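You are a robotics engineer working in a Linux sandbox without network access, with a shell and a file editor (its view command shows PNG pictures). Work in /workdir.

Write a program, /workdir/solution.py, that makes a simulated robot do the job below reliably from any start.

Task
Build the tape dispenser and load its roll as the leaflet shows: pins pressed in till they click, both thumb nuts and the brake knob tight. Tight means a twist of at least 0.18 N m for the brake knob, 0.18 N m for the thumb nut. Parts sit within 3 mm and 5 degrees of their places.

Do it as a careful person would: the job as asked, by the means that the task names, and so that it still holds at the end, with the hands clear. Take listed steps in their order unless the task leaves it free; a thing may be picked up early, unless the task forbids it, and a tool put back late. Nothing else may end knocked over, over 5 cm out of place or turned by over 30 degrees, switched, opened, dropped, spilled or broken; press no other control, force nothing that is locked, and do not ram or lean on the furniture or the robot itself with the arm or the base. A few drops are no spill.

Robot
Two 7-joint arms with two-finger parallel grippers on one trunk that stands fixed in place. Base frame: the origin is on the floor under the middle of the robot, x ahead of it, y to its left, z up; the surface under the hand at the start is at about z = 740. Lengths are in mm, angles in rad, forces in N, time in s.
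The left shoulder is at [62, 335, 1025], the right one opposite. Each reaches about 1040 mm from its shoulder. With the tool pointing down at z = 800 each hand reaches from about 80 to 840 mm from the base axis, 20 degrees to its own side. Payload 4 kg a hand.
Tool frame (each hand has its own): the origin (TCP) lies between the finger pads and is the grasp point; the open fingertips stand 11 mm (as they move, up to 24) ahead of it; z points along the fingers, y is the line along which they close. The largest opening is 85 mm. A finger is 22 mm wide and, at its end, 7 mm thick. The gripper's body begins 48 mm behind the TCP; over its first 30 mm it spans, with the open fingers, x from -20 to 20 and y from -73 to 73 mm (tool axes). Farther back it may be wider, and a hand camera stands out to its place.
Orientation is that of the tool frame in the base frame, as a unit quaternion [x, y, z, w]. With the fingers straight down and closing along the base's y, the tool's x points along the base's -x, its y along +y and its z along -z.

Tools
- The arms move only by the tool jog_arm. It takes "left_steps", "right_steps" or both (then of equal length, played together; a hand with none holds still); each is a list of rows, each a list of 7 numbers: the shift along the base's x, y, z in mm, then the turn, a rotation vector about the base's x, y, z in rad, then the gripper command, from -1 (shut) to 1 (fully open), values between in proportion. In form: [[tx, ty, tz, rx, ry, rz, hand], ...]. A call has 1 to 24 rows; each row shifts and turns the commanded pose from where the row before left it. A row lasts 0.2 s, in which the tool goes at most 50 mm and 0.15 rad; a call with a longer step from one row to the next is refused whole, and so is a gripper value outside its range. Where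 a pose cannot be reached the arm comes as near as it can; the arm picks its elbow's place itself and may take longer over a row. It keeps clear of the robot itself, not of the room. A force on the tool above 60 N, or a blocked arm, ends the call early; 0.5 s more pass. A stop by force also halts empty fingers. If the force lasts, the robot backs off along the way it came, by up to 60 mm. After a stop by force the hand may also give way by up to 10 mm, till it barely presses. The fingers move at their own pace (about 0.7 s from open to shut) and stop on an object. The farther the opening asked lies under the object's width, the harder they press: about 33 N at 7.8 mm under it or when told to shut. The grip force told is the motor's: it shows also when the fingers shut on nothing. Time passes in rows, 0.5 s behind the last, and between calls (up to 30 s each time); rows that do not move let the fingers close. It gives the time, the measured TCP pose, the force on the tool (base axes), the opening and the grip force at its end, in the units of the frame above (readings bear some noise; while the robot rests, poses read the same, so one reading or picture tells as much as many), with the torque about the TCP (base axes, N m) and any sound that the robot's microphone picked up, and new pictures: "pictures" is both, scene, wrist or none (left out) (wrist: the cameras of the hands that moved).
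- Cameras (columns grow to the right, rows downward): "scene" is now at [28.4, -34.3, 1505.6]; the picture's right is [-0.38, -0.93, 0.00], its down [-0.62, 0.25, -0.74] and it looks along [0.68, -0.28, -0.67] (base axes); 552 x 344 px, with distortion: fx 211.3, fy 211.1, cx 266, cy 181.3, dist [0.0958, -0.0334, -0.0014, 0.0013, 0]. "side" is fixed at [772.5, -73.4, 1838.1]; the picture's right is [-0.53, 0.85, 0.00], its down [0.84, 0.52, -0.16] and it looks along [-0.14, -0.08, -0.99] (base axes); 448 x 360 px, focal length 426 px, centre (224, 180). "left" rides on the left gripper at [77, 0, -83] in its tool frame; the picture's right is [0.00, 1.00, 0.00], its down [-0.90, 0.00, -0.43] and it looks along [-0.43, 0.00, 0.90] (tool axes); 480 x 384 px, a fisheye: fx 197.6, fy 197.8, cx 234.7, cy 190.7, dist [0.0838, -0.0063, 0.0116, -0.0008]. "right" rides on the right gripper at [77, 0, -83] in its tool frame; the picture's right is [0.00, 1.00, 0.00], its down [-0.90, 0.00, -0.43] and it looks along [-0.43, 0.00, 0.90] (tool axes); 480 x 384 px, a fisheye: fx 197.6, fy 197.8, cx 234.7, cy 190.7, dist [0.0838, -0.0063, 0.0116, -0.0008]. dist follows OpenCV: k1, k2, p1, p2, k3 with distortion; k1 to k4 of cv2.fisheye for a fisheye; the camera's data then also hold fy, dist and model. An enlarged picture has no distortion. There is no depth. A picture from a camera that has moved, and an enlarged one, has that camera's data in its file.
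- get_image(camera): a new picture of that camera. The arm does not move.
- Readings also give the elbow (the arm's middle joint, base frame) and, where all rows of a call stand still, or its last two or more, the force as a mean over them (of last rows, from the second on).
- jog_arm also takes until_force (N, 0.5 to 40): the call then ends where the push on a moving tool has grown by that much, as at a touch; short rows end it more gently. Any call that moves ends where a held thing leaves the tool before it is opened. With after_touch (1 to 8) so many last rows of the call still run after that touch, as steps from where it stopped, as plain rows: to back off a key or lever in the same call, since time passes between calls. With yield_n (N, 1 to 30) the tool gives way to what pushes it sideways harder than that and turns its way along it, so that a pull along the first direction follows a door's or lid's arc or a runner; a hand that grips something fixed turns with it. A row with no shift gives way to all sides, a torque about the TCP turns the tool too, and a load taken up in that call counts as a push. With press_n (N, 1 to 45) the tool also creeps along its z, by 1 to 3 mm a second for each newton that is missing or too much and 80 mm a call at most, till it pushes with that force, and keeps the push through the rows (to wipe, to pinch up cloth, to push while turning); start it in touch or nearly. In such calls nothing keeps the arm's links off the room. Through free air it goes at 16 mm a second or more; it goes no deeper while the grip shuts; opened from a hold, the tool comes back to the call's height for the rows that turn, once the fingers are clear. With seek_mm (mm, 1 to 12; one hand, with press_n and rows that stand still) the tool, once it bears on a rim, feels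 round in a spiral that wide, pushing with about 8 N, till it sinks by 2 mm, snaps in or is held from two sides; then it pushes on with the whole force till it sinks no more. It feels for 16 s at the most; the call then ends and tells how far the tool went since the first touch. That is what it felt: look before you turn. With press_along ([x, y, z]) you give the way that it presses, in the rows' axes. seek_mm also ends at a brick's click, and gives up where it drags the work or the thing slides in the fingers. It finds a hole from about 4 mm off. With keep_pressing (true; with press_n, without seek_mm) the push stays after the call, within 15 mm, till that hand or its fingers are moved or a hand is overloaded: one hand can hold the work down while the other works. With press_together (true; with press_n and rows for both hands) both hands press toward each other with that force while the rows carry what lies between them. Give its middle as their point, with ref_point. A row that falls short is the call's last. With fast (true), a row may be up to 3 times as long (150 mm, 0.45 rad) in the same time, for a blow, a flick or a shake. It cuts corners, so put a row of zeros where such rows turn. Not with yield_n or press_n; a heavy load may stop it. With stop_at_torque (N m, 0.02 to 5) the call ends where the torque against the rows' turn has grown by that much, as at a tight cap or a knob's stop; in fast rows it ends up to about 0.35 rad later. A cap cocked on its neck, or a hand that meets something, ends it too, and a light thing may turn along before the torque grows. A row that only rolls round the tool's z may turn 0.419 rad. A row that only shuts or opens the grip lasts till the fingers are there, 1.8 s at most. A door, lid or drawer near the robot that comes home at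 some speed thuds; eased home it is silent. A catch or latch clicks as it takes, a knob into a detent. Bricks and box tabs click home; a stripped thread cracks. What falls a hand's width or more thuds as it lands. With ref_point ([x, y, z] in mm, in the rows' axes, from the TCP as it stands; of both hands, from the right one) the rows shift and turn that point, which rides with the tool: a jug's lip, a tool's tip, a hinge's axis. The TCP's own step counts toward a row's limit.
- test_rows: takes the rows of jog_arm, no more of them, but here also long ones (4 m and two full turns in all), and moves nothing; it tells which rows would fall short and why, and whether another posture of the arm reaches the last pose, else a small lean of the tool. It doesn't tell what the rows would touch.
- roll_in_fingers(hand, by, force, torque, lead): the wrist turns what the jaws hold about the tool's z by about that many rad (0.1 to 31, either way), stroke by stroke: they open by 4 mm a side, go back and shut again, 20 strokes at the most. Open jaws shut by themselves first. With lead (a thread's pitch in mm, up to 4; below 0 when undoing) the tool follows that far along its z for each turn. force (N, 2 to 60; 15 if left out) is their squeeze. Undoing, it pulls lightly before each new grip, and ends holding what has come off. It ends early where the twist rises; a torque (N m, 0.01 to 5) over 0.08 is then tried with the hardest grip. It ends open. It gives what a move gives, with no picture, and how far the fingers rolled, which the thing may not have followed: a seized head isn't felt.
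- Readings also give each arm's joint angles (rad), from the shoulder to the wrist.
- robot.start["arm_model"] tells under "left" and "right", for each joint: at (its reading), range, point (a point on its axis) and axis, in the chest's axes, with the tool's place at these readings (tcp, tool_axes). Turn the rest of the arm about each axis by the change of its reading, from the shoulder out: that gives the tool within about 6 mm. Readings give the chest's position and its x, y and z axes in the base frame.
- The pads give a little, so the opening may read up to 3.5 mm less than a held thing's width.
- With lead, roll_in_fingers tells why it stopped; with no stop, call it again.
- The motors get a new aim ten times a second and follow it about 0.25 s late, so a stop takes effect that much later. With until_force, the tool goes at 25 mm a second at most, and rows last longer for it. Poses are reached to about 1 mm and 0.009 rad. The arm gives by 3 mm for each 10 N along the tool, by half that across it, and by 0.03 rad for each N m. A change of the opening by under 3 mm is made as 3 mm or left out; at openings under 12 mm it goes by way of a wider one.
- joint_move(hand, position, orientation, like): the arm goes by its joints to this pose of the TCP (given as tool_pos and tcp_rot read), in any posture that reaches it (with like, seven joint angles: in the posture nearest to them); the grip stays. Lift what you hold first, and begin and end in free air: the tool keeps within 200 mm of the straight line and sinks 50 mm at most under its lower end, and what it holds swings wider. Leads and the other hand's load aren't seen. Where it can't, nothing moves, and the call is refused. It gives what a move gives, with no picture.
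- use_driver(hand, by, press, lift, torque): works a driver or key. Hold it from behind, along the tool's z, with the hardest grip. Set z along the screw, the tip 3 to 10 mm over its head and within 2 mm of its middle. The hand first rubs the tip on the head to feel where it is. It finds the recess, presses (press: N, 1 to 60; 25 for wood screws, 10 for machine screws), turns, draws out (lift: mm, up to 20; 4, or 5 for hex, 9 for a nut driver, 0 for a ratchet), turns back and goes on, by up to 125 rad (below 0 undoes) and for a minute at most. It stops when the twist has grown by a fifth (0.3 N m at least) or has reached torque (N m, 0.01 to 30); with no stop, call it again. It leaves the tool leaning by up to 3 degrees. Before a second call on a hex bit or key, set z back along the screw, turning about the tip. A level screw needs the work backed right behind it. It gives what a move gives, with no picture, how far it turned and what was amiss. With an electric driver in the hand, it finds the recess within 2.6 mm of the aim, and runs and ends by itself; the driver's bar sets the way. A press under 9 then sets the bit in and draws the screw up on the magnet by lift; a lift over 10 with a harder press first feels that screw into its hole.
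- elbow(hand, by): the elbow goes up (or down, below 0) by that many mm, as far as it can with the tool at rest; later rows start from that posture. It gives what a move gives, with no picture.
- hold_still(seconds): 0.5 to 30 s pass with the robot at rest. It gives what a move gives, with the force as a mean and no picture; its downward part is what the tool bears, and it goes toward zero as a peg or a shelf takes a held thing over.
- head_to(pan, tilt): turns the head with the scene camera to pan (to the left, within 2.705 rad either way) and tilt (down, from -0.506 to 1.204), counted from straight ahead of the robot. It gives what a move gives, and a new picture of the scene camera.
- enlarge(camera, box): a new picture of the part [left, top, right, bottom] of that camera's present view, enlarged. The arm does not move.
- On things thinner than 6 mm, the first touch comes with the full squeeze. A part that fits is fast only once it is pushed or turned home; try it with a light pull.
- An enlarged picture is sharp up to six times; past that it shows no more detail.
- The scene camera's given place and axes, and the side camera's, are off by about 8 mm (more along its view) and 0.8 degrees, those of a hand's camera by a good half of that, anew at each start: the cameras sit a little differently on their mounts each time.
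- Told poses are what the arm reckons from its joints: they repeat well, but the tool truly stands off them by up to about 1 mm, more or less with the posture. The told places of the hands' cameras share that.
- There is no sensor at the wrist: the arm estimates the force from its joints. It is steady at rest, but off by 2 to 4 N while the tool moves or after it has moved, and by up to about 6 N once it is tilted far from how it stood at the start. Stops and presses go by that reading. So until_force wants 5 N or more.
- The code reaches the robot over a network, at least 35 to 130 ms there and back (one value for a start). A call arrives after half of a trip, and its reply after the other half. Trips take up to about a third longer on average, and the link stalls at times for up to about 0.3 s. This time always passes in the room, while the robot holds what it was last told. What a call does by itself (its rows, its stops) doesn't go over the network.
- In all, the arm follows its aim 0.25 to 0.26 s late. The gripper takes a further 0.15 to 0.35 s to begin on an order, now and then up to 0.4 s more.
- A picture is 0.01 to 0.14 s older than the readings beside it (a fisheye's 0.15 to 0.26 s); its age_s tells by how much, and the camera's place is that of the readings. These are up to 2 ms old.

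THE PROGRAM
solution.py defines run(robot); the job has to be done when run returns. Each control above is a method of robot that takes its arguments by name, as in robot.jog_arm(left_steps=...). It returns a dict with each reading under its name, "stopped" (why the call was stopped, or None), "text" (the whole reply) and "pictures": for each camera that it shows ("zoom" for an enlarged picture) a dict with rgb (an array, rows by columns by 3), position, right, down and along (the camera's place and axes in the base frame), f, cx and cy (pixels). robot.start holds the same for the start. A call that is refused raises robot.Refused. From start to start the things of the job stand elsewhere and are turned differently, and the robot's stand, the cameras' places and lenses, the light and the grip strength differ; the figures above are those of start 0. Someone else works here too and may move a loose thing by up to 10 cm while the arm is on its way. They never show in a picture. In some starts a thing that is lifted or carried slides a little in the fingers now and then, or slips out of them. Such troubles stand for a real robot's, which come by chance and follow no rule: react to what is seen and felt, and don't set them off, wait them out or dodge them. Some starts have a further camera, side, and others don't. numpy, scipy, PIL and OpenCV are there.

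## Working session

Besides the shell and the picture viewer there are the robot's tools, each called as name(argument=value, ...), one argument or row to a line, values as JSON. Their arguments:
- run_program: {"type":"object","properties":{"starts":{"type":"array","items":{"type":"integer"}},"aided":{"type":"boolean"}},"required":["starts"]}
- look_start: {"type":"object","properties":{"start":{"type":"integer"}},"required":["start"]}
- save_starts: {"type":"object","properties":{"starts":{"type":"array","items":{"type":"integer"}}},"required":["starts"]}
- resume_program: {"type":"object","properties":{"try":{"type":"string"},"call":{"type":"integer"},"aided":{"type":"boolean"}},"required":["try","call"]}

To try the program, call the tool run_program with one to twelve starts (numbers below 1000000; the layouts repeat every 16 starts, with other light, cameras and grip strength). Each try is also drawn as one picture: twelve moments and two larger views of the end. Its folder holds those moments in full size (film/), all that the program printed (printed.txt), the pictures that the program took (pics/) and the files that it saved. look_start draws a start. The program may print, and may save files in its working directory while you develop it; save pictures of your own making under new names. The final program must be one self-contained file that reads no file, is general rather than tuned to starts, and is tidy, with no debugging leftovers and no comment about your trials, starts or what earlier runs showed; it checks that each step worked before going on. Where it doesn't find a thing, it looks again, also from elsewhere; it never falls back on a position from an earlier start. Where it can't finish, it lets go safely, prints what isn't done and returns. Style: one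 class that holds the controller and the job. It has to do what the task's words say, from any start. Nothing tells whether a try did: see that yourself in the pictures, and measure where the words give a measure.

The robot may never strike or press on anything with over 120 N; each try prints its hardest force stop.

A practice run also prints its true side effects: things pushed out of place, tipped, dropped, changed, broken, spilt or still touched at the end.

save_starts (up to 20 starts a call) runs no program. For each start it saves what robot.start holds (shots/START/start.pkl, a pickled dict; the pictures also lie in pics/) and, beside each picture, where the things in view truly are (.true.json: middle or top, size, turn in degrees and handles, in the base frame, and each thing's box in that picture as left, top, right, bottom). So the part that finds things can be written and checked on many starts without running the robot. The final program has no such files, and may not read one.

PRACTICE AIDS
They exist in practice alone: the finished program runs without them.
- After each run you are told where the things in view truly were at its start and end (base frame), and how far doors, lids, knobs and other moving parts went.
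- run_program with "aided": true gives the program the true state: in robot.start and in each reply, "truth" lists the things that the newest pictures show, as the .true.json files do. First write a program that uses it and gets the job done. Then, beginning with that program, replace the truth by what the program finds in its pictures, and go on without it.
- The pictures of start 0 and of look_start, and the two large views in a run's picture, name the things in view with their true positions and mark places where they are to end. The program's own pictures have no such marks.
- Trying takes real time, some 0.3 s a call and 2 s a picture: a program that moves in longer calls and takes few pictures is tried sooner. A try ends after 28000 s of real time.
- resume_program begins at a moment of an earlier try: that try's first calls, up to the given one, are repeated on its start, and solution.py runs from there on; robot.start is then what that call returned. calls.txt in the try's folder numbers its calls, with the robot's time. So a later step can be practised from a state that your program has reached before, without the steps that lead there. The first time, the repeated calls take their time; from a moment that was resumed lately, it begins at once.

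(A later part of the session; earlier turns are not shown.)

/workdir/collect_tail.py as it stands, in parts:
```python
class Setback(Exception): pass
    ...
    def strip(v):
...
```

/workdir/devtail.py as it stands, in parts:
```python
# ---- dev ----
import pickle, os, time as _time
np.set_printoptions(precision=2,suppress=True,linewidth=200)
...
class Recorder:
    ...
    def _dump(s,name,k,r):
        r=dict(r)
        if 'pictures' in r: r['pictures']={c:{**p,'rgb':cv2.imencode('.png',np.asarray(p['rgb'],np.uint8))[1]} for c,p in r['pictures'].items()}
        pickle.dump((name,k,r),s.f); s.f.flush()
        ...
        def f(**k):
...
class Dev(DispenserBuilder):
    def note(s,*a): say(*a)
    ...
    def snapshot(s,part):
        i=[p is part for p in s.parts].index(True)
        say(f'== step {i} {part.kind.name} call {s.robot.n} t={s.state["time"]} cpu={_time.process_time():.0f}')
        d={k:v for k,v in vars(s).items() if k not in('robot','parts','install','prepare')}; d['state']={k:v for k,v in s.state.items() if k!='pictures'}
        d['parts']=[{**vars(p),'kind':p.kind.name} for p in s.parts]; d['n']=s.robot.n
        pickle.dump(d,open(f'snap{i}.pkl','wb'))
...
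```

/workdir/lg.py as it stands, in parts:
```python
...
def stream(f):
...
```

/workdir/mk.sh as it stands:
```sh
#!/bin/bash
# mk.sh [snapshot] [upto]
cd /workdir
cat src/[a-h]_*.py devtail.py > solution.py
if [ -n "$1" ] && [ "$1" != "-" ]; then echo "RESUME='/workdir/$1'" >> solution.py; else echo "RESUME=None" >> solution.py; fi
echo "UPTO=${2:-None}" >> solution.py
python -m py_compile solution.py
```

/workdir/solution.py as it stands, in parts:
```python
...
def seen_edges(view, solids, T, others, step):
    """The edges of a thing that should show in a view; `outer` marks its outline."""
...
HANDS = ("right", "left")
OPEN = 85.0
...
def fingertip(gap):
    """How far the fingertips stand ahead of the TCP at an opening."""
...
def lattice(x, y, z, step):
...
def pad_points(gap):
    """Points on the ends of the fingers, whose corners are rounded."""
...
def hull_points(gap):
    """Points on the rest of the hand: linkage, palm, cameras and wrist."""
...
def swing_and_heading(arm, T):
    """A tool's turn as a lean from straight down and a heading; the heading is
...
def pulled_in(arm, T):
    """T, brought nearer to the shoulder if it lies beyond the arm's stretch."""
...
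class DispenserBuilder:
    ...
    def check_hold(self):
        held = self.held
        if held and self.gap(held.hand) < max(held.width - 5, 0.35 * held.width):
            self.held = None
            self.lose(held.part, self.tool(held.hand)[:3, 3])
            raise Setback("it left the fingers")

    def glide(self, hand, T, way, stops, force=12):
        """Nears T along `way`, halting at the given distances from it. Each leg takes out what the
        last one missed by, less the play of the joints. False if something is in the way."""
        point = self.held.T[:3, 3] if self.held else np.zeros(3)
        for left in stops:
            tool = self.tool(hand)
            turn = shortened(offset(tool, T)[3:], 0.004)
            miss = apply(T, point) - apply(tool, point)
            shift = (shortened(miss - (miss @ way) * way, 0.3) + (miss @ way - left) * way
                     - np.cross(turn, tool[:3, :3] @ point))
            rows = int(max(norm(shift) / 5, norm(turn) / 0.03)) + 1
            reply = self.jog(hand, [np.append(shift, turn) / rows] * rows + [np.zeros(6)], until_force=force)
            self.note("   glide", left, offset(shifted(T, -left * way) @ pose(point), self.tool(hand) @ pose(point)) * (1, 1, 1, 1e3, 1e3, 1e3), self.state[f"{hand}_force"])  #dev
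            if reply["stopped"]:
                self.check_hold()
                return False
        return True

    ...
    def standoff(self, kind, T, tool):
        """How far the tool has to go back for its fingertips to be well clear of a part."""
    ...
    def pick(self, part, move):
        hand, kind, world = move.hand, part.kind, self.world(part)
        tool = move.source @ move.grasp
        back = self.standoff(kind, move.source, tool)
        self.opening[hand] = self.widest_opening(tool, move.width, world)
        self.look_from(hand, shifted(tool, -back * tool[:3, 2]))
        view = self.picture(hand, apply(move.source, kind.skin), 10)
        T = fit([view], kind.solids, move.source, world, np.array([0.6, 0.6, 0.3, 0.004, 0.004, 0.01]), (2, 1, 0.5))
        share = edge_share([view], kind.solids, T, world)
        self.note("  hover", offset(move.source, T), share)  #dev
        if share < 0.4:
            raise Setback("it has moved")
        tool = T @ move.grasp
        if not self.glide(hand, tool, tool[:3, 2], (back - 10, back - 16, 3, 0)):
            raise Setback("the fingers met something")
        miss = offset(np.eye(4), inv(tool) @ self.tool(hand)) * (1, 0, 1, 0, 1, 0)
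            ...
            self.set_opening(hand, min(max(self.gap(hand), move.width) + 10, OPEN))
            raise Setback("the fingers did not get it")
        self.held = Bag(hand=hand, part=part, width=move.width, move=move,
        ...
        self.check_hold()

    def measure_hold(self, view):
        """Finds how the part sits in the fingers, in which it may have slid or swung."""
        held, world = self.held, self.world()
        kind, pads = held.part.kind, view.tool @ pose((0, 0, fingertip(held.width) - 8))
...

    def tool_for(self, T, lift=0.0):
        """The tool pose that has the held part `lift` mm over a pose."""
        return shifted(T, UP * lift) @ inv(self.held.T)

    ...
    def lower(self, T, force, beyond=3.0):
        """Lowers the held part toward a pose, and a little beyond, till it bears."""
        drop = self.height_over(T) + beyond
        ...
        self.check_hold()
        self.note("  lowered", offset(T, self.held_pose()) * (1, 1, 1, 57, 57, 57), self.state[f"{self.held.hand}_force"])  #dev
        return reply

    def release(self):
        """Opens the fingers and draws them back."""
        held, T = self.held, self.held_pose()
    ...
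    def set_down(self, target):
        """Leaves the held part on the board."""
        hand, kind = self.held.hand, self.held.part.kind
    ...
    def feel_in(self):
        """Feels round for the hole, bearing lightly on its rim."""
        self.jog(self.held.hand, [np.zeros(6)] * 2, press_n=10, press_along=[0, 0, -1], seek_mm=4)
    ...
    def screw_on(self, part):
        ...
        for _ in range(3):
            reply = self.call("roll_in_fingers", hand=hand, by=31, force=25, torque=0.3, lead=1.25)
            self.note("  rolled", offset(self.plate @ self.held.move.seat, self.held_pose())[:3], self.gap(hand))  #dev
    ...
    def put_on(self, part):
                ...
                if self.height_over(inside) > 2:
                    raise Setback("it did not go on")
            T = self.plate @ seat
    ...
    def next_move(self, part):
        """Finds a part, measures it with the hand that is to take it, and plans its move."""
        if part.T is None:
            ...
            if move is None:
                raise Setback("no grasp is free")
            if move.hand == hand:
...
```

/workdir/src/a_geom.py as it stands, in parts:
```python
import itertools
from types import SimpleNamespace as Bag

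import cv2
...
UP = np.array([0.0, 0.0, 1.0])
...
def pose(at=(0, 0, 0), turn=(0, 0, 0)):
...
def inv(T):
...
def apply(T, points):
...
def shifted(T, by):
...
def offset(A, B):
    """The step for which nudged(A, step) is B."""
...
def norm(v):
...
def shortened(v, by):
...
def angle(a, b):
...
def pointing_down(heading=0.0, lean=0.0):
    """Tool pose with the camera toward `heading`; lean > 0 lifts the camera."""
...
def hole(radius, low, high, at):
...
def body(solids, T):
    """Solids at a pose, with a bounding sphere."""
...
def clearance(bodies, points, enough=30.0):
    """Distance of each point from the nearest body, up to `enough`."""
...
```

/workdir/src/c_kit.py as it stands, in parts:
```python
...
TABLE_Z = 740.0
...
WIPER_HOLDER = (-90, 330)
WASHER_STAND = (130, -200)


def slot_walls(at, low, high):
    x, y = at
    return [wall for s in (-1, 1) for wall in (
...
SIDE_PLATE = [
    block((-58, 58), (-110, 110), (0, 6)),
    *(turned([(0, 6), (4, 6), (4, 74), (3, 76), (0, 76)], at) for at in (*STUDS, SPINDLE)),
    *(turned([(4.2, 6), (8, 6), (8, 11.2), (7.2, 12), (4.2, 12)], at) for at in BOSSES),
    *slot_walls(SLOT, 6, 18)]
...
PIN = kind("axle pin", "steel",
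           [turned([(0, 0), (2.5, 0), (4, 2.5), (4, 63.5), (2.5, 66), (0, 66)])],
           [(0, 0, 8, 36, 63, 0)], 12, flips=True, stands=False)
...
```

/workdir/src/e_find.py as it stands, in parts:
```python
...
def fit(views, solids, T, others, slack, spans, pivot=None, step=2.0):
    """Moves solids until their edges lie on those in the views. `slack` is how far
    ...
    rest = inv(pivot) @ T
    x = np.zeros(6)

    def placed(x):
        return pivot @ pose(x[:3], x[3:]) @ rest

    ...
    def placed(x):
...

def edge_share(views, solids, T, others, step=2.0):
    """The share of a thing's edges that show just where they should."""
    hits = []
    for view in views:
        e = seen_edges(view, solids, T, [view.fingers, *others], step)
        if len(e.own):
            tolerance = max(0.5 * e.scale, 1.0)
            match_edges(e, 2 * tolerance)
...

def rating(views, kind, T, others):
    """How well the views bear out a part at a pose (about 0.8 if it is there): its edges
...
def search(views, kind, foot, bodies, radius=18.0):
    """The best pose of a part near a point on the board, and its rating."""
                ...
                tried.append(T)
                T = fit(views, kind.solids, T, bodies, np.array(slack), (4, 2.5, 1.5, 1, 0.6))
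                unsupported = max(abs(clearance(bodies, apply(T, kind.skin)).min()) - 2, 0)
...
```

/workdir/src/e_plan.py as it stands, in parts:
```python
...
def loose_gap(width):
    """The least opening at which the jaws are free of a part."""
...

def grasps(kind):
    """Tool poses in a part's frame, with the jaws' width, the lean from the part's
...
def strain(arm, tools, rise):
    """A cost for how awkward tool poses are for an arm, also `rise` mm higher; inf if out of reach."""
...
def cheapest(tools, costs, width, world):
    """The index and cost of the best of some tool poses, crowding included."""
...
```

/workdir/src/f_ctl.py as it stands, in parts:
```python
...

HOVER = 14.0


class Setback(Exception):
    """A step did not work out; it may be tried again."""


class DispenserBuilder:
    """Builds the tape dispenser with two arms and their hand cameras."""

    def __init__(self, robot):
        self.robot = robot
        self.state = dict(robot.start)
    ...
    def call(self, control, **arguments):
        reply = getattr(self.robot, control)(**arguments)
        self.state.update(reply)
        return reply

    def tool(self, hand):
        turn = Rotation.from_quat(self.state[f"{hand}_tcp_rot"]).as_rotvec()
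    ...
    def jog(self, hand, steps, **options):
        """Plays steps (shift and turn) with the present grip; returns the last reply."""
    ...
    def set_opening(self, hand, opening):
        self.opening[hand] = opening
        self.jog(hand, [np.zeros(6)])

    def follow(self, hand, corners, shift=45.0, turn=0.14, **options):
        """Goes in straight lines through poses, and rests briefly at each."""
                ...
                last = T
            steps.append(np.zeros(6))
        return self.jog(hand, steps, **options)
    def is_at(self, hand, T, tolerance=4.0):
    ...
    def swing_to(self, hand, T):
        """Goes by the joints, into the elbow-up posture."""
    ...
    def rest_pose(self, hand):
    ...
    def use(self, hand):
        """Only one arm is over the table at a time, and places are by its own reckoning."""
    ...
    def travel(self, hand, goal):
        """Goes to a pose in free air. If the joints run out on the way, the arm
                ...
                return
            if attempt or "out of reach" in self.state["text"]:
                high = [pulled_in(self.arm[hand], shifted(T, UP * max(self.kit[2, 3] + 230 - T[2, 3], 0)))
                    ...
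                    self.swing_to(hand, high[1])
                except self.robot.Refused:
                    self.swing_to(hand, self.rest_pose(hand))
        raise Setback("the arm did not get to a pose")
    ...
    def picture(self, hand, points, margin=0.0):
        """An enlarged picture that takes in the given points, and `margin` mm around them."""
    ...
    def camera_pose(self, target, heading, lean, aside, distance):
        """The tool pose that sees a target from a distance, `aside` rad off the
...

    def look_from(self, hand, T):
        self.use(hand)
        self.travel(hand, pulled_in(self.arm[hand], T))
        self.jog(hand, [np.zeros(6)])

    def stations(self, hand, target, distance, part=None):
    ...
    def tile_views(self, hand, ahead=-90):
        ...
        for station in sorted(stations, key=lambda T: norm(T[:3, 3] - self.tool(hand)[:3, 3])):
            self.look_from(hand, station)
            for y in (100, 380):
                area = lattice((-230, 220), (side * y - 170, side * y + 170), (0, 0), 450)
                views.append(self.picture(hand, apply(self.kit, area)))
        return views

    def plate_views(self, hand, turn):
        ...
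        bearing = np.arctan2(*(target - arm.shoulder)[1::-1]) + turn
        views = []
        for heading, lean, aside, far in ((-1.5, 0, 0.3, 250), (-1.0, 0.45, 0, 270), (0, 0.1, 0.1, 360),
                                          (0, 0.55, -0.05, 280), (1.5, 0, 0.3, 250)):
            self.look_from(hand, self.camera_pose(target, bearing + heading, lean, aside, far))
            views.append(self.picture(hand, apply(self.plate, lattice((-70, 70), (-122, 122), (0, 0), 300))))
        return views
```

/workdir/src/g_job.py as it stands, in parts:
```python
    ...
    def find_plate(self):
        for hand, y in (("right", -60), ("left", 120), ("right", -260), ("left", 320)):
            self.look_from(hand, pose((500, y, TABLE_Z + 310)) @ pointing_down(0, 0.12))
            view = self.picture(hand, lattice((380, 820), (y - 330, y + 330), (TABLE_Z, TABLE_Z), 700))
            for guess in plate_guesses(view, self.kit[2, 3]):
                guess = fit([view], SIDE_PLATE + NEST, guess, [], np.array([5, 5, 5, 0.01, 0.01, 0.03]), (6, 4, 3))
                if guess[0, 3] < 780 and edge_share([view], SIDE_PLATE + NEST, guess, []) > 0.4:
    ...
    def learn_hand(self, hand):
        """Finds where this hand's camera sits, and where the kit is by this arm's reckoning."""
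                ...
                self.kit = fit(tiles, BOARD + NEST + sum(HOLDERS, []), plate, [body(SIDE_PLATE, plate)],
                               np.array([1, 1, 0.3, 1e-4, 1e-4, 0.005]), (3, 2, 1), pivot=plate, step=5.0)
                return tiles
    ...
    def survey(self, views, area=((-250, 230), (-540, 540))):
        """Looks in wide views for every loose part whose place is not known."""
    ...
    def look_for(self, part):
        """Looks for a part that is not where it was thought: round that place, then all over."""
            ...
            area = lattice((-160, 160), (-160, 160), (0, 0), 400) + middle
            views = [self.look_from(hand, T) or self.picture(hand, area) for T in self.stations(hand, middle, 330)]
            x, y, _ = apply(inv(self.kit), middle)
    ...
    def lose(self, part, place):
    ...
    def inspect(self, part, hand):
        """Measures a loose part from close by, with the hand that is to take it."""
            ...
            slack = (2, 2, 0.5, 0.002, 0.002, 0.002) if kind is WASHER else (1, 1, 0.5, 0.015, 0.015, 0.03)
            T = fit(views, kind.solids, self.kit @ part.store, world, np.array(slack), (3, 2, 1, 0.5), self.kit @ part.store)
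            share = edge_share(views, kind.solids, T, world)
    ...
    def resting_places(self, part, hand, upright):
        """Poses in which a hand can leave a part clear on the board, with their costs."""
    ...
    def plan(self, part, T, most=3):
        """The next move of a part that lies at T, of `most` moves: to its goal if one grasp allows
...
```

```bash
cd /workdir && python - <<'E'
from lg import *
L=list(stream('runs/013_start3/log.pkl'))
for n,k,r in L:
    if n=='roll_in_fingers': print({a:b for a,b in r.items() if not a.startswith(('left','right','chest','text','truth'))})
L=list(stream('runs/011_start3/log.pkl'))
print({a:b for a,b in L[76][2].items() if not a.startswith(('left','right','chest','text','truth'))})
E
cat > src/h_act.py <<'E'

    # ---- taking and letting go ---------------------------------------------

    def check_hold(self):
        held = self.held
        if held and self.gap(held.hand) < max(held.width - 5, 0.35 * held.width):
            self.held = None
            self.lose(held.part, self.tool(held.hand)[:3, 3])
            raise Setback("it left the fingers")

    def glide(self, hand, T, way, stops, force=12):
        """Nears T along `way`, halting at the given distances from it. Each leg takes out what the
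        last one missed by, less the play of the joints. False if something is in the way."""
        point = self.held.T[:3, 3] if self.held else np.zeros(3)
        for left in stops:
            tool = self.tool(hand)
            turn = shortened(offset(tool, T)[3:], 0.004)
            miss = apply(T, point) - apply(tool, point)
            shift = (shortened(miss - (miss @ way) * way, 0.3) + (miss @ way - left) * way
                     - np.cross(turn, tool[:3, :3] @ point))
            rows = int(max(norm(shift) / 5, norm(turn) / 0.03)) + 1
            reply = self.jog(hand, [np.append(shift, turn) / rows] * rows + [STILL], until_force=force)
            self.note("   glide", left, offset(shifted(T, -left * way) @ pose(point), self.tool(hand) @ pose(point)) * (1, 1, 1, 1e3, 1e3, 1e3), self.state[f"{hand}_force"])  #dev
            self.check_hold()
            if reply["stopped"]:
                return False
        return True

    def widest_opening(self, tool, width, world):
        for extra in (20, 14):
            gap = min(width + extra, OPEN)
            if clearance(world, apply(tool, np.vstack([pad_points(gap), hull_points(gap)]))).min() > 2.5:
                return gap
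        return loose_gap(width)

    def pick(self, part, move):
        hand, kind, world = move.hand, part.kind, self.world(part)
        tool = move.source @ move.grasp
        back = standoff(kind, move.source, tool)
        self.opening[hand] = self.widest_opening(tool, move.width, world)
        self.look_from(hand, shifted(tool, -back * tool[:3, 2]))
        view = self.picture(hand, apply(move.source, kind.skin), 10)
        T = fit([view], kind.solids, move.source, world, (0.6, 0.6, 0.3, 0.004, 0.004, 0.01), (2, 1, 0.5))
        self.note("  hover", offset(move.source, T), edge_share([view], kind.solids, T, world))  #dev
        if edge_share([view], kind.solids, T, world) < 0.45:
            raise Setback("it has moved")
        tool = T @ move.grasp
        if not self.glide(hand, tool, tool[:3, 2], (back - 10, back - 16, 3, 0)):
            raise Setback("the fingers met something")
        miss = offset(np.eye(4), inv(tool) @ self.tool(hand)) * (1, 0, 1, 0, 1, 0)
        self.set_opening(hand, 0)
        self.note("  shut", self.gap(hand), move.width, miss)  #dev
        if not max(move.width - 4.5, 1.5) < self.gap(hand) < move.width + 2.5:
            self.set_opening(hand, loose_gap(max(self.gap(hand), move.width)))
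            raise Setback("the fingers did not get it")
        self.held = Bag(hand=hand, part=part, width=move.width, source=T, grasp=move.grasp,
                        T=inv(move.grasp @ pose(miss[:3], miss[3:])))
        self.jog(hand, [(0, 0, rise, 0, 0, 0) for rise in (3, 6, 10, 16)])
        self.check_hold()

    def tool_for(self, T, lift=0.0):
        """The tool pose that has the held part `lift` mm over a pose."""
        return shifted(T, UP * lift) @ inv(self.held.T)

    def held_pose(self):
        return self.tool(self.held.hand) @ self.held.T

    def height_over(self, T):
        return self.held_pose()[2, 3] - T[2, 3]

    def measure_hold(self, also=()):
        """Finds how the part sits in the fingers, in which it may have slid or swung.
        Gives the picture, which takes in the points `also`."""
        held, world = self.held, self.world()
        self.jog(held.hand, [STILL])
        self.check_hold()
        view = self.picture(held.hand, np.vstack([apply(self.held_pose(), held.part.kind.skin), *also]), 11)
        pads = view.tool @ pose((0, 0, fingertip(held.width) - 8))
        T, share = fit_between_pads(view, held.part.kind, view.tool @ held.T, pads, world)
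        self.note("  in hand", offset(held.T, inv(view.tool) @ T) * (1, 1, 1, 57, 57, 57), share)  #dev
        if share > 0.45:
            held.T = inv(view.tool) @ T
        return view

    def choose_for_hold(self, targets, costs, rise):
        """Of some poses for the held part, the best for the way that it is held; None if none serves."""
        tools = targets @ inv(self.held.T)
        costs = costs + strain(self.arm[self.held.hand], tools, rise)
        return cheapest(tools, costs, self.held.width, self.world())[0]

    def lower(self, T, force, beyond=3.0):
        """Lowers the held part toward a pose, and a little beyond, till it bears."""
        drop = self.height_over(T) + beyond
        fine = int(np.clip(drop, 1, 4 + beyond))
        coarse = int(abs(drop - fine) / 5) + 1
        rows = [(drop - fine) / coarse] * coarse + [1] * fine + [0]
        self.jog(self.held.hand, [(0, 0, -row, 0, 0, 0) for row in rows], until_force=force)
        self.check_hold()
        self.note("  lowered", offset(T, self.held_pose()) * (1, 1, 1, 57, 57, 57), self.state[f"{self.held.hand}_force"])  #dev

    def lift_clear(self):
        """Draws the held part straight up, off whatever it is on or in."""
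        hand, lowest = self.held.hand, apply(self.held_pose(), self.held.part.kind.skin)[:, 2].min()
        rise = max(self.kit[2, 3] + POST_HEIGHT + HOVER - lowest, 2.0)
        self.glide(hand, shifted(self.tool(hand), UP * rise), UP, [0], 30)

    def release(self):
        """Opens the fingers and draws them back."""
        held, T = self.held, self.held_pose()
        self.held, held.part.T = None, T
        self.set_opening(held.hand, loose_gap(held.width))
        self.draw_back(held.hand, standoff(held.part.kind, T, self.tool(held.hand)) + 8)

    def draw_back(self, hand, distance):
        tool = self.tool(hand)
        self.follow(hand, [pulled_in(self.arm[hand], shifted(tool, -distance * tool[:3, 2]))], shift=12.0)

    def set_down(self, target):
        """Leaves the held part on the board."""
        hand = self.held.hand
        self.travel(hand, self.tool_for(target, 2 * HOVER))
        self.measure_hold()
        self.glide(hand, self.tool_for(target), -UP, (22, 6))
        for force in (7, 10):
            self.lower(target, force, 2)
            if self.height_over(target) < 1.5:
                break
        self.release()

    def put_aside(self):
        """Leaves the held part where it can be taken anew; failing that, where it came from."""
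        held = self.held
        self.lift_clear()
        for upright in (True, False)[not held.part.kind.stands:]:
            targets, costs = self.resting_places(held.part, held.hand, upright)
            choice = self.choose_for_hold(targets, costs, 40)
            if choice is not None:
                return self.set_down(targets[choice])
        return self.set_down(held.source)

    # ---- fitting -----------------------------------------------------------

    def hover_over(self, seat):
        """Brings the held part over its place and measures both. If it has shifted in the
        fingers, the way in is chosen anew. Gives that seat and the pictures."""
        held = self.held
        kind, planned = held.part.kind, inv(held.grasp)
        for _ in range(3):
            lift = kind.entry - seat[2, 3]
            self.travel(held.hand, self.tool_for(self.plate @ seat, lift + HOVER))
            close = self.measure_hold([apply(self.plate @ seat, UP * (lift - 10))])
            slid = offset(planned, held.T)
            if kind.screws and (norm(held.T[:2, 3]) > 1.8 or angle(held.T[:3, 2], -UP) > 0.05):
                raise Setback("it sits askew in the fingers")
            if kind.screws or (norm(slid[:3]) < 4 and norm(slid[3:]) < 0.07):
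                break
            seats, costs = self.seats(held.part)
            choice = self.choose_for_hold(self.plate @ seats, costs + norm((seats - seat)[:, :3, 0]), lift + HOVER)
            if choice is None:
                raise Setback("it has shifted too far in the fingers")
            seat, planned = seats[choice], held.T
        wide = self.picture(held.hand, apply(self.plate, lattice((-60, 60), (-110, 110), (0, 70), 300)))
        others = [body(kind.solids, self.held_pose()), *self.world(SIDE_PLATE)]
        plate = fit([close, wide], SIDE_PLATE, self.plate, others, (0.7, 0.7, 0.3, 5e-4, 5e-4, 0.005),
                    (2, 1, 0.5), self.plate @ seat)
        self.note("  plate", offset(self.plate @ seat, plate @ seat) * (1, 1, 1, 57, 57, 57), edge_share([close, wide], SIDE_PLATE, plate, others))  #dev
        self.plate = plate
        return seat, [close, wide]

    def tip_offset(self, seat, views):
        """How far the tip of the pin at a seat, if there is one, stands aside of its foot."""
        held = body(self.held.part.kind.solids, self.held_pose())
        for pin in self.parts:
            if pin.kind is PIN and pin.done and norm((pin.goal - seat)[:2, 3]) < 1:
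                T = self.plate @ pin.goal
                seen = fit(views, PIN.solids, T, [held, *self.world(pin)], (0.2, 0.2, 0.2, 0.02, 0.02, 0.001),
                           (3, 2, 1, 0.5), T)
                self.note("  pin tip", apply(seen, UP * PIN.height) - apply(T, UP * PIN.height))  #dev
                return (apply(seen, UP * PIN.height) - apply(T, UP * PIN.height)) * (1, 1, 0)
        return np.zeros(3)

    def feel_in(self):
        """Feels round for the hole, bearing lightly on its rim."""
        self.jog(self.held.hand, [STILL] * 2, press_n=10, press_along=[0, 0, -1], seek_mm=3)
        self.check_hold()

    def enter(self, mouth):
        """Takes the held part through the pose at which it meets its post or its hole."""
        self.glide(self.held.hand, self.tool_for(mouth), -UP, (10, 6, 2))
        depth = POST_HEIGHT - THREAD - self.held.part.goal[2, 3] + 2 if self.held.part.kind.screws else 5
        self.lower(mouth, 14, depth)
        if self.height_over(mouth) > -1.6:
            self.measure_hold()
        if self.height_over(mouth) > -1.6:
            self.feel_in()
        return self.height_over(mouth) <= -1.6

    def slide_home(self, T):
        """Lowers the held part along its posts till it lies on its seat."""
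        for attempt in range(3):
            if attempt:
                self.feel_in()
            if self.glide(self.held.hand, self.tool_for(T), -UP, [h for h in (30, 6) if h < self.height_over(T) - 3], 15):
                self.lower(T, 10)
            self.measure_hold()
            if self.height_over(T) < 2.5:
                return True
        return False

    def push_till_click(self, hand, depth):
        """Pushes down in short steps, by `depth` at most, and once more after the click."""
        goal, clicked = self.tool(hand)[2, 3] - depth, False
        for _ in range(16):
            reply = self.jog(hand, [(0, 0, -1, 0, 0, 0)] * 2 + [STILL], until_force=30)
            self.note("   push", self.tool(hand)[2, 3] - goal, self.state[f"{hand}_force"])  #dev
            if clicked:
                break
            clicked = "snap" in reply["text"] or "click" in reply["text"]
            if self.tool(hand)[2, 3] < goal or self.state[f"{hand}_force"][2] > 48:
                break
        return clicked

    def press_home(self, part, T):
        """Presses a pin in by the grip or, if that slides, with the shut fingertips on its end."""
        hand = self.held.hand
        clicked = self.push_till_click(hand, self.height_over(T) + 3)
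        self.check_hold()
        self.release()
        part.T = T
        for _ in range(2):
            if not clicked:
                heading = swing_and_heading(self.arm[hand], self.tool(hand))[2]
                onto = pose(apply(T, UP * (PIN.height + fingertip(0)))) @ pointing_down(heading)
                self.set_opening(hand, 0)
                self.travel(hand, shifted(onto, UP * 22))
                self.glide(hand, onto, -UP, (15, 11))
                clicked = self.push_till_click(hand, self.tool(hand)[2, 3] - onto[2, 3] + 1.5)
                clicked |= abs(self.tool(hand)[2, 3] - onto[2, 3]) < 1.2
                self.draw_back(hand, 35)
        return clicked

    def screw_down(self, part, T):
        """Turns a nut or knob down its thread till it is tight. The fingers keep a little high
        on it, clear of the cheek plate's handle."""
        hand, height = self.held.hand, self.held.grasp[2, 3] + 1.5
        self.held, part.T, turned, tight = None, T, 0.0, False
        for by in (6.2, 12.5, 12.5, 12.5, 12.5, 12.5, 12.5):
            reply = self.call("roll_in_fingers", hand=hand, by=by, force=25, torque=TWIST, lead=PITCH)
            self.opening[hand] = self.gap(hand)
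            turned += abs(reply["fingers rolled"])
            left = max(THREAD - turned * PITCH / (2 * np.pi), 0)
            self.note("  rolled", turned, left, offset(T, self.tool(hand))[:3] - UP * height, self.gap(hand))  #dev
            heading = swing_and_heading(self.arm[hand], self.tool(hand))[2]
            grasp = pose(apply(T, UP * height)) @ pointing_down(heading)
            if twist_reached(reply) >= 0.75 * TWIST:
                self.draw_back(hand, 32)
                left = self.gap_under(part, T)
                if left is None or left < 1.5:
                    return left is not None
                self.glide(hand, grasp, -UP, [left + 16])
            self.glide(hand, grasp, -UP, [left])
        return False

    def gap_under(self, part, T):
        """How far over the pose T a part is seen to sit; None if it is not there. The first
        look is from where the hand is, a second one from two other sides."""
        kind, hand, world = part.kind, self.active, self.world(part)
        for stations in ([self.tool(hand)], None):
            stations = stations or self.stations(hand, apply(T, kind.mid), 150 + 1.3 * kind.reach, part)
            views = [self.view_from(hand, station, apply(T, kind.skin), 12) for station in stations]
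            seen, share = fit_on_post(views, kind, T, world)
            self.note("  sits", offset(T, seen) * (1, 1, 1, 57, 57, 57), share)  #dev
            if share > 0.55 and (seen[2, 3] - T[2, 3] < 1.5 or len(views) > 1):
                return seen[2, 3] - T[2, 3]
        return None

    def put_on(self, part, seat):
        kind = part.kind
        for _ in range(3):
            seat, views = self.hover_over(seat)
            T = self.plate @ seat
            mouth = shifted(T, UP * (kind.entry - seat[2, 3]) + self.tip_offset(seat, views))
            if self.enter(mouth) and (kind is PIN or kind.screws or self.slide_home(T)):
                break
            self.lift_clear()
        else:
            raise Setback("it did not go on")
        seat = shifted(seat, UP * (part.goal[2, 3] - seat[2, 3]))
        T = self.plate @ seat
        if kind.screws:
            home = self.screw_down(part, T)
        elif kind is PIN:
            home = self.press_home(part, T) and self.gap_under(part, T) is not None
        else:
            self.release()
            gap = self.gap_under(part, T)
            home = gap is not None and gap < 2.5
        if not home:
            raise Setback("it does not sit right")
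        part.seat = seat

    # ---- the job -----------------------------------------------------------

    def next_move(self, part):
        """Finds a part, measures it with the hand that is to take it, and plans its move."""
        if part.T is None:
            self.look_for(part)
        move = self.plan(part, part.T)
        hand = move.hand if move else min(HANDS, key=lambda h: norm(self.arm[h].shoulder - part.T[:3, 3]))
        for _ in range(2):
            self.inspect(part, hand)
            move = self.plan(part, part.T)
            if move is None:
                raise Setback("no grasp is free")
            if move.hand == hand:
                break
            hand = move.hand
        self.use(move.hand)
        self.note("  move", move.hand, move.final, move.cost, np.degrees(angle(move.grasp[:3, 2], -UP)), move.grasp[:3, 3], np.degrees(angle((move.source @ move.grasp)[:3, 2], -UP)))  #dev
        return move

    def recover(self):
        """Empties the hand and takes it back from the work."""
        for _ in range(3):
            try:
                if self.held:
                    self.put_aside()
                return self.draw_back(self.active, 40)
            except Setback as why:
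                print(f"While letting go: {why}.")

    def install(self, part):
        for _ in range(12):
            try:
                move = self.next_move(part)
                self.pick(part, move)
                if move.final:
                    self.put_on(part, move.seat)
                    return True
                self.set_down(move.target)
            except Setback as why:
                print(f"The {part.kind.name}: {why}.")
                self.note("  !!", why, self.robot.n)  #dev
                self.recover()
                if self.held:
                    break
        return False

    def prepare(self):
        for hand in HANDS:
            self.swing_to(hand, self.rest_pose(hand))
        self.find_plate()
        views = sum((self.learn_hand(hand) for hand in HANDS), [])
        for part in self.parts:
            if part.store is not None:
                part.T = self.kit @ part.store
        self.survey(views)

    def build(self):
        try:
            self.prepare()
            for part in [p for p in self.parts if not p.done]:
                self.snapshot(part)  #dev
                part.done = self.install(part)
                if not part.done:
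                    break
            self.travel(self.active, self.rest_pose(self.active))
        except Setback as why:
            print(f"Stopped: {why}.")
        missing = [p.kind.name for p in self.parts if not p.done]
        print("Not done: " + ", ".join(missing) + "." if missing else "The dispenser is built and loaded.")
E
python - <<'E'
def sub(p,*pairs):
    s=open(p).read()
    for a,b in pairs:
        assert a in s,(p,a)
        s=s.replace(a,b)
    open(p,'w').write(s)
sub('src/c_kit.py',("WASHER_STAND = (130, -200)\n","WASHER_STAND = (130, -200)\nPOST_HEIGHT = 76.0\nPITCH = 1.25\nTHREAD = 6 * PITCH\n"))
sub('src/e_find.py',("x = np.zeros(6)\n\n    def placed(x):\n        return pivot","x, slack = np.zeros(6), np.array(slack)\n\n    def placed(x):\n        return pivot"),
("np.array(slack), (4, 2.5","slack, (4, 2.5"),
("def edge_share(views, solids, T, others, step=2.0):\n    \"\"\"The share of a thing's edges that show just where they should.\"\"\"","def edge_share(views, solids, T, others, within_mm=0.5):\n    \"\"\"The share of a thing's edges that show just where they should.\"\"\""),
("e = seen_edges(view, solids, T, [view.fingers, *others], step)\n        if len(e.own):\n            tolerance = max(0.5 * e.scale, 1.0)","e = seen_edges(view, solids, T, [view.fingers, *others], 2.0)\n        if len(e.own):\n            tolerance = max(within_mm * e.scale, 1.0)"),
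("def rating(views","""def best_fit(views, kind, guesses, others, slack, pivot):
    \"\"\"The best fit from some guesses at a part's pose, and its edge share. The first
    guess is the expected one, and is given up only for a clearly better one.\"\"\"
    others = [b for b in others if clearance([b], guesses[0][None, :3, 3], 300.0)[0] < kind.reach + 60]
    rough = [edge_share(views, kind.solids, T, others, 1.2) for T in guesses]
    fits = []
    for i in {0, *np.argsort(rough)[-4:]}:
        T = fit(views, kind.solids, guesses[i], others, slack, (2.5, 1.5, 1, 0.5), pivot)
        fits.append((T, edge_share(views, kind.solids, T, others), 0.05 * (i == 0)))
    return max(fits, key=lambda f: f[1] + f[2])[:2]


def fit_between_pads(view, kind, T, pads, others):
    \"\"\"A held part can only have slid along the pads and swung between them.\"\"\"
    guesses = [pads @ pose((x, 0, z), (0, swing, 0)) @ inv(pads) @ T
               for x in (0, -4, 4) for z in (0, -9, -6, -3, 3, 6, 9, 12, 15) for swing in (0, -0.15, 0.15)]
    return best_fit([view], kind, guesses, others, (0.7, 0.3, 1.0, 0.006, 0.03, 0.006), pads)


def fit_on_post(views, kind, T, others):
    \"\"\"A part on its post can only sit too high.\"\"\"
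    guesses = [shifted(T, UP * z) for z in (0, 3, 6, 9)]
    return best_fit(views, kind, guesses, others, (0.4, 0.4, 1.5, 0.005, 0.005, 0.01), pose(apply(T, kind.mid)))


def rating(views"""))
sub('src/e_plan.py',("def grasps(kind):","""def standoff(kind, T, tool):
    \"\"\"How far the tool has to go back for its fingertips to be well clear of a part.\"\"\"
    own = apply(inv(tool) @ T, kind.skin)
    return fingertip(20) - own[np.abs(own[:, 0]) < 15, 2].min(initial=fingertip(20)) + 18


def grasps(kind):"""))
sub('src/f_ctl.py',("HOVER = 14.0\n","""HOVER = 14.0
TWIST = 0.33
STILL = np.zeros(6)


def twist_reached(reply):
    \"\"\"The twist (N m) at which a call of roll_in_fingers ended, or 0.\"\"\"
    if "rose to the torque" in reply["text"]:
        return TWIST
    told = re.search(r"at about ([0-9.]+) N m", reply["text"])
    return float(told[1]) if told else 0.0
"""),("[np.zeros(6)]","[STILL]"),("steps.append(np.zeros(6))","steps.append(STILL)"),
("""        reply = getattr(self.robot, control)(**arguments)
        self.state.update(reply)""","""        try:
            reply = getattr(self.robot, control)(**arguments)
        except self.robot.Refused as why:
            raise Setback(f"{control} was refused ({why})") from why
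        self.state.update(reply)"""),
("""            if attempt or "out of reach" in self.state["text"]:""","""            if attempt or self.state["stopped"] or "out of reach" in self.state["text"]:"""),
("except self.robot.Refused:\n                    self.swing_to","except Setback:\n                    self.swing_to"),
("""    def look_from(self, hand, T):
        self.use(hand)
        self.travel(hand, pulled_in(self.arm[hand], T))
        self.jog(hand, [STILL])
""","""    def view_from(self, hand, T, points, margin=0.0):
        self.use(hand)
        if not self.is_at(hand, T, 0.1):
            self.travel(hand, pulled_in(self.arm[hand], T))
        self.jog(hand, [STILL])
        return self.picture(hand, points, margin)
"""),
("""            self.look_from(hand, station)
            for y in (100, 380):
                area = lattice((-230, 220), (side * y - 170, side * y + 170), (0, 0), 450)
                views.append(self.picture(hand, apply(self.kit, area)))
""","""            inner, outer = (apply(self.kit, lattice((-230, 220), (side * y - 170, side * y + 170), (0, 0), 450))
                            for y in (100, 380))
            views += [self.view_from(hand, station, inner), self.picture(hand, outer)]
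"""),
("""        views = []
        for heading, lean, aside, far in ((-1.5, 0, 0.3, 250), (-1.0, 0.45, 0, 270), (0, 0.1, 0.1, 360),
                                          (0, 0.55, -0.05, 280), (1.5, 0, 0.3, 250)):
            self.look_from(hand, self.camera_pose(target, bearing + heading, lean, aside, far))
            views.append(self.picture(hand, apply(self.plate, lattice((-70, 70), (-122, 122), (0, 0), 300))))
        return views
""","""        corners = apply(self.plate, lattice((-70, 70), (-122, 122), (0, 0), 300))
        return [self.view_from(hand, self.camera_pose(target, bearing + heading, lean, aside, far), corners)
                for heading, lean, aside, far in ((-1.5, 0, 0.3, 250), (-1.0, 0.45, 0, 270), (0, 0.1, 0.1, 360),
                                                  (0, 0.55, -0.05, 280), (1.5, 0, 0.3, 250))]
"""))
sub('src/g_job.py',("""            self.look_from(hand, pose((500, y, TABLE_Z + 310)) @ pointing_down(0, 0.12))
            view = self.picture(hand, lattice((380, 820), (y - 330, y + 330), (TABLE_Z, TABLE_Z), 700))
""","""            view = self.view_from(hand, pose((500, y, TABLE_Z + 310)) @ pointing_down(0, 0.12),
                                  lattice((380, 820), (y - 330, y + 330), (TABLE_Z, TABLE_Z), 700))
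"""),("self.look_from(hand, T) or self.picture(hand, area)","self.view_from(hand, T, area)"),
("np.array([5, 5, 5, 0.01, 0.01, 0.03])","(5, 5, 5, 0.01, 0.01, 0.03)"),("np.array([1, 1, 0.3, 1e-4, 1e-4, 0.005])","(1, 1, 0.3, 1e-4, 1e-4, 0.005)"),("np.array(slack)","slack"))
sub('src/h_act.py',("""        self.look_from(hand, shifted(tool, -back * tool[:3, 2]))
        view = self.picture(hand, apply(move.source, kind.skin), 10)
""","""        view = self.view_from(hand, shifted(tool, -back * tool[:3, 2]), apply(move.source, kind.skin), 10)
"""),("self.held, part.T, turned, tight = None, T, 0.0, False","self.held, part.T, turned = None, T, 0.0"))
sub('src/a_geom.py',("import itertools\n","import itertools\nimport re\n"))
sub('devtail.py',("cpu={_time.process_time():.0f}')","cpu={_time.process_time():.0f} mem={resource.getrusage(0).ru_maxrss//1024}')"),("import pickle, os,","import resource, pickle, os,"),
("if 'pictures' in r: r['pictures']={c:{**p,'rgb':cv2.imencode('.png',np.asarray(p['rgb'],np.uint8))[1]} for c,p in r['pictures'].items()}","r.pop('pictures',None)"))
E
grep -n "look_from" src/*.py; ./mk.sh && python -m pyflakes solution.py 2>/dev/null | head
```

```text
{'stopped': 'the twist at the wrist rose to the torque asked for', 'time': 714.4, 'head pan, tilt': [-0.175, 0.906], 'fingers rolled': 0.384, 'strokes': 2, 'pictures': {}}
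{'stopped': 'the twist at the wrist rose to the torque asked for', 'time': 753.6, 'head pan, tilt': [-0.175, 0.906], 'fingers rolled': 0.541, 'strokes': 2, 'pictures': {}}
{'stopped': 'it turns too hard, or the strokes slip, at about 0.48 N m', 'time': 812.6, 'head pan, tilt': [-0.175, 0.906], 'fingers rolled': 5.288, 'strokes': 4, 'pictures': {}}
{'stopped': None, 'time': 141.9, 'head pan, tilt': [-0.175, 0.906], 'heard': 'snap', 'pictures': {}}
```

```bash
cd /workdir && cat > sub.py <<'E'
def sub(p,*pairs):
    s=open(p).read()
    for a,b in pairs:
        assert a in s,(p,a)
        s=s.replace(a,b)
    open(p,'w').write(s)
E
python - <<'E'
from sub import sub
s=open('src/h_act.py').read()
a=s.index("        if kind.screws:\n            home = self.screw_down"); b=s.index("    # ---- the job")
s=s[:a]+'''        if kind.screws:
            fast = self.screw_down(part, T)
        elif kind is PIN:
            fast = self.press_home(part, T)
        else:
            fast = True
            self.release()
        gap = self.gap_under(part, T)
        if gap is None:
            self.lose(part, T[:3, 3])
            raise Setback("it did not stay on")
        part.seat = seat
        return fast and gap < 2.8

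'''+s[b:]
open('src/h_act.py','w').write(s)
sub('src/h_act.py',("""                    self.put_on(part, move.seat)
                    return True
""","""                    return self.put_on(part, move.seat)
"""),
("    def put_on(self, part, seat):\n","    def put_on(self, part, seat):\n        \"\"\"Fits the held part; tells whether it ended at its place, and fast if it should be.\"\"\"\n"),
("""            if twist_reached(reply) >= 0.75 * TWIST:
                self.draw_back(hand, 32)
                left = self.gap_under(part, T)
                if left is None or left < 1.5:
                    return left is not None
                self.glide(hand, grasp, -UP, [left + 16])
            self.glide(hand, grasp, -UP, [left])
        return False
""","""            tight = twist_reached(reply) >= 0.75 * TWIST
            if tight and left > 1:
                self.draw_back(hand, 32)
                left = self.gap_under(part, T) or 0.0
                tight = left < 1.5
                self.travel(hand, shifted(grasp, UP * 32))
            if tight:
                break
            self.glide(hand, grasp, -UP, [left])
        self.draw_back(hand, 32)
        return tight
"""))
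E
./mk.sh && cat > rep.py <<'E'
import sys,glob,re
# rep.py RUN : one line per step with the unusual things
for d in sorted(glob.glob(f'runs/{sys.argv[1]}_start*'),key=lambda d:int(d.split('start')[1])):
    L=open(d+'/notes.txt').read().split('\n'); print('#####',d,open(d+'/printed.txt').read().strip().split('\n')[-1][:150], [l for l in L if l.startswith('==')][-1:] )
    step=''
    for l in L:
        nums=[float(x) for x in re.findall(r'-?\d+\.?\d*(?:e-?\d+)?',l)]
        show=False
        if l.startswith('=='): step=' '.join(l.split()[2:5]); continue
        t=l.strip()
        if t.startswith('!') or 'Traceback' in t or 'Error' in t or t.startswith('File'): show=True
        elif t.startswith('['): show=not('heard: snap' in t and 'stopped' not in t) and not ('roll_in_fingers' in t and ('stopped' not in t or 'rose to the torque' in t) and 'heard' not in t) and 'changed by as much' not in t
        elif t.startswith('in hand'): show=max(map(abs,nums[:3]))>2 or max(map(abs,nums[3:6]))>2.5 or nums[6]<0.62
        elif t.startswith('hover'): show=nums[-1]<0.62
        elif t.startswith('stored'): show=nums[-1]<0.6
        elif t.startswith('inspected'): show=len(nums)<5 or nums[3]<0.58 or max(map(abs,nums[:3]))>20
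        elif t.startswith('plate'): show=nums[-1]<0.55 or max(map(abs,nums[:3]))>1.6
        elif t.startswith('pin tip'): show=max(map(abs,nums))>1.6
        elif t.startswith('sits'): show=nums[-1]<0.68 or nums[2]>1.2
        elif t.startswith('move'): show='False' in t
        if show: print('  ',step,'|',t[:230])
E
```

```text
(no output)
```

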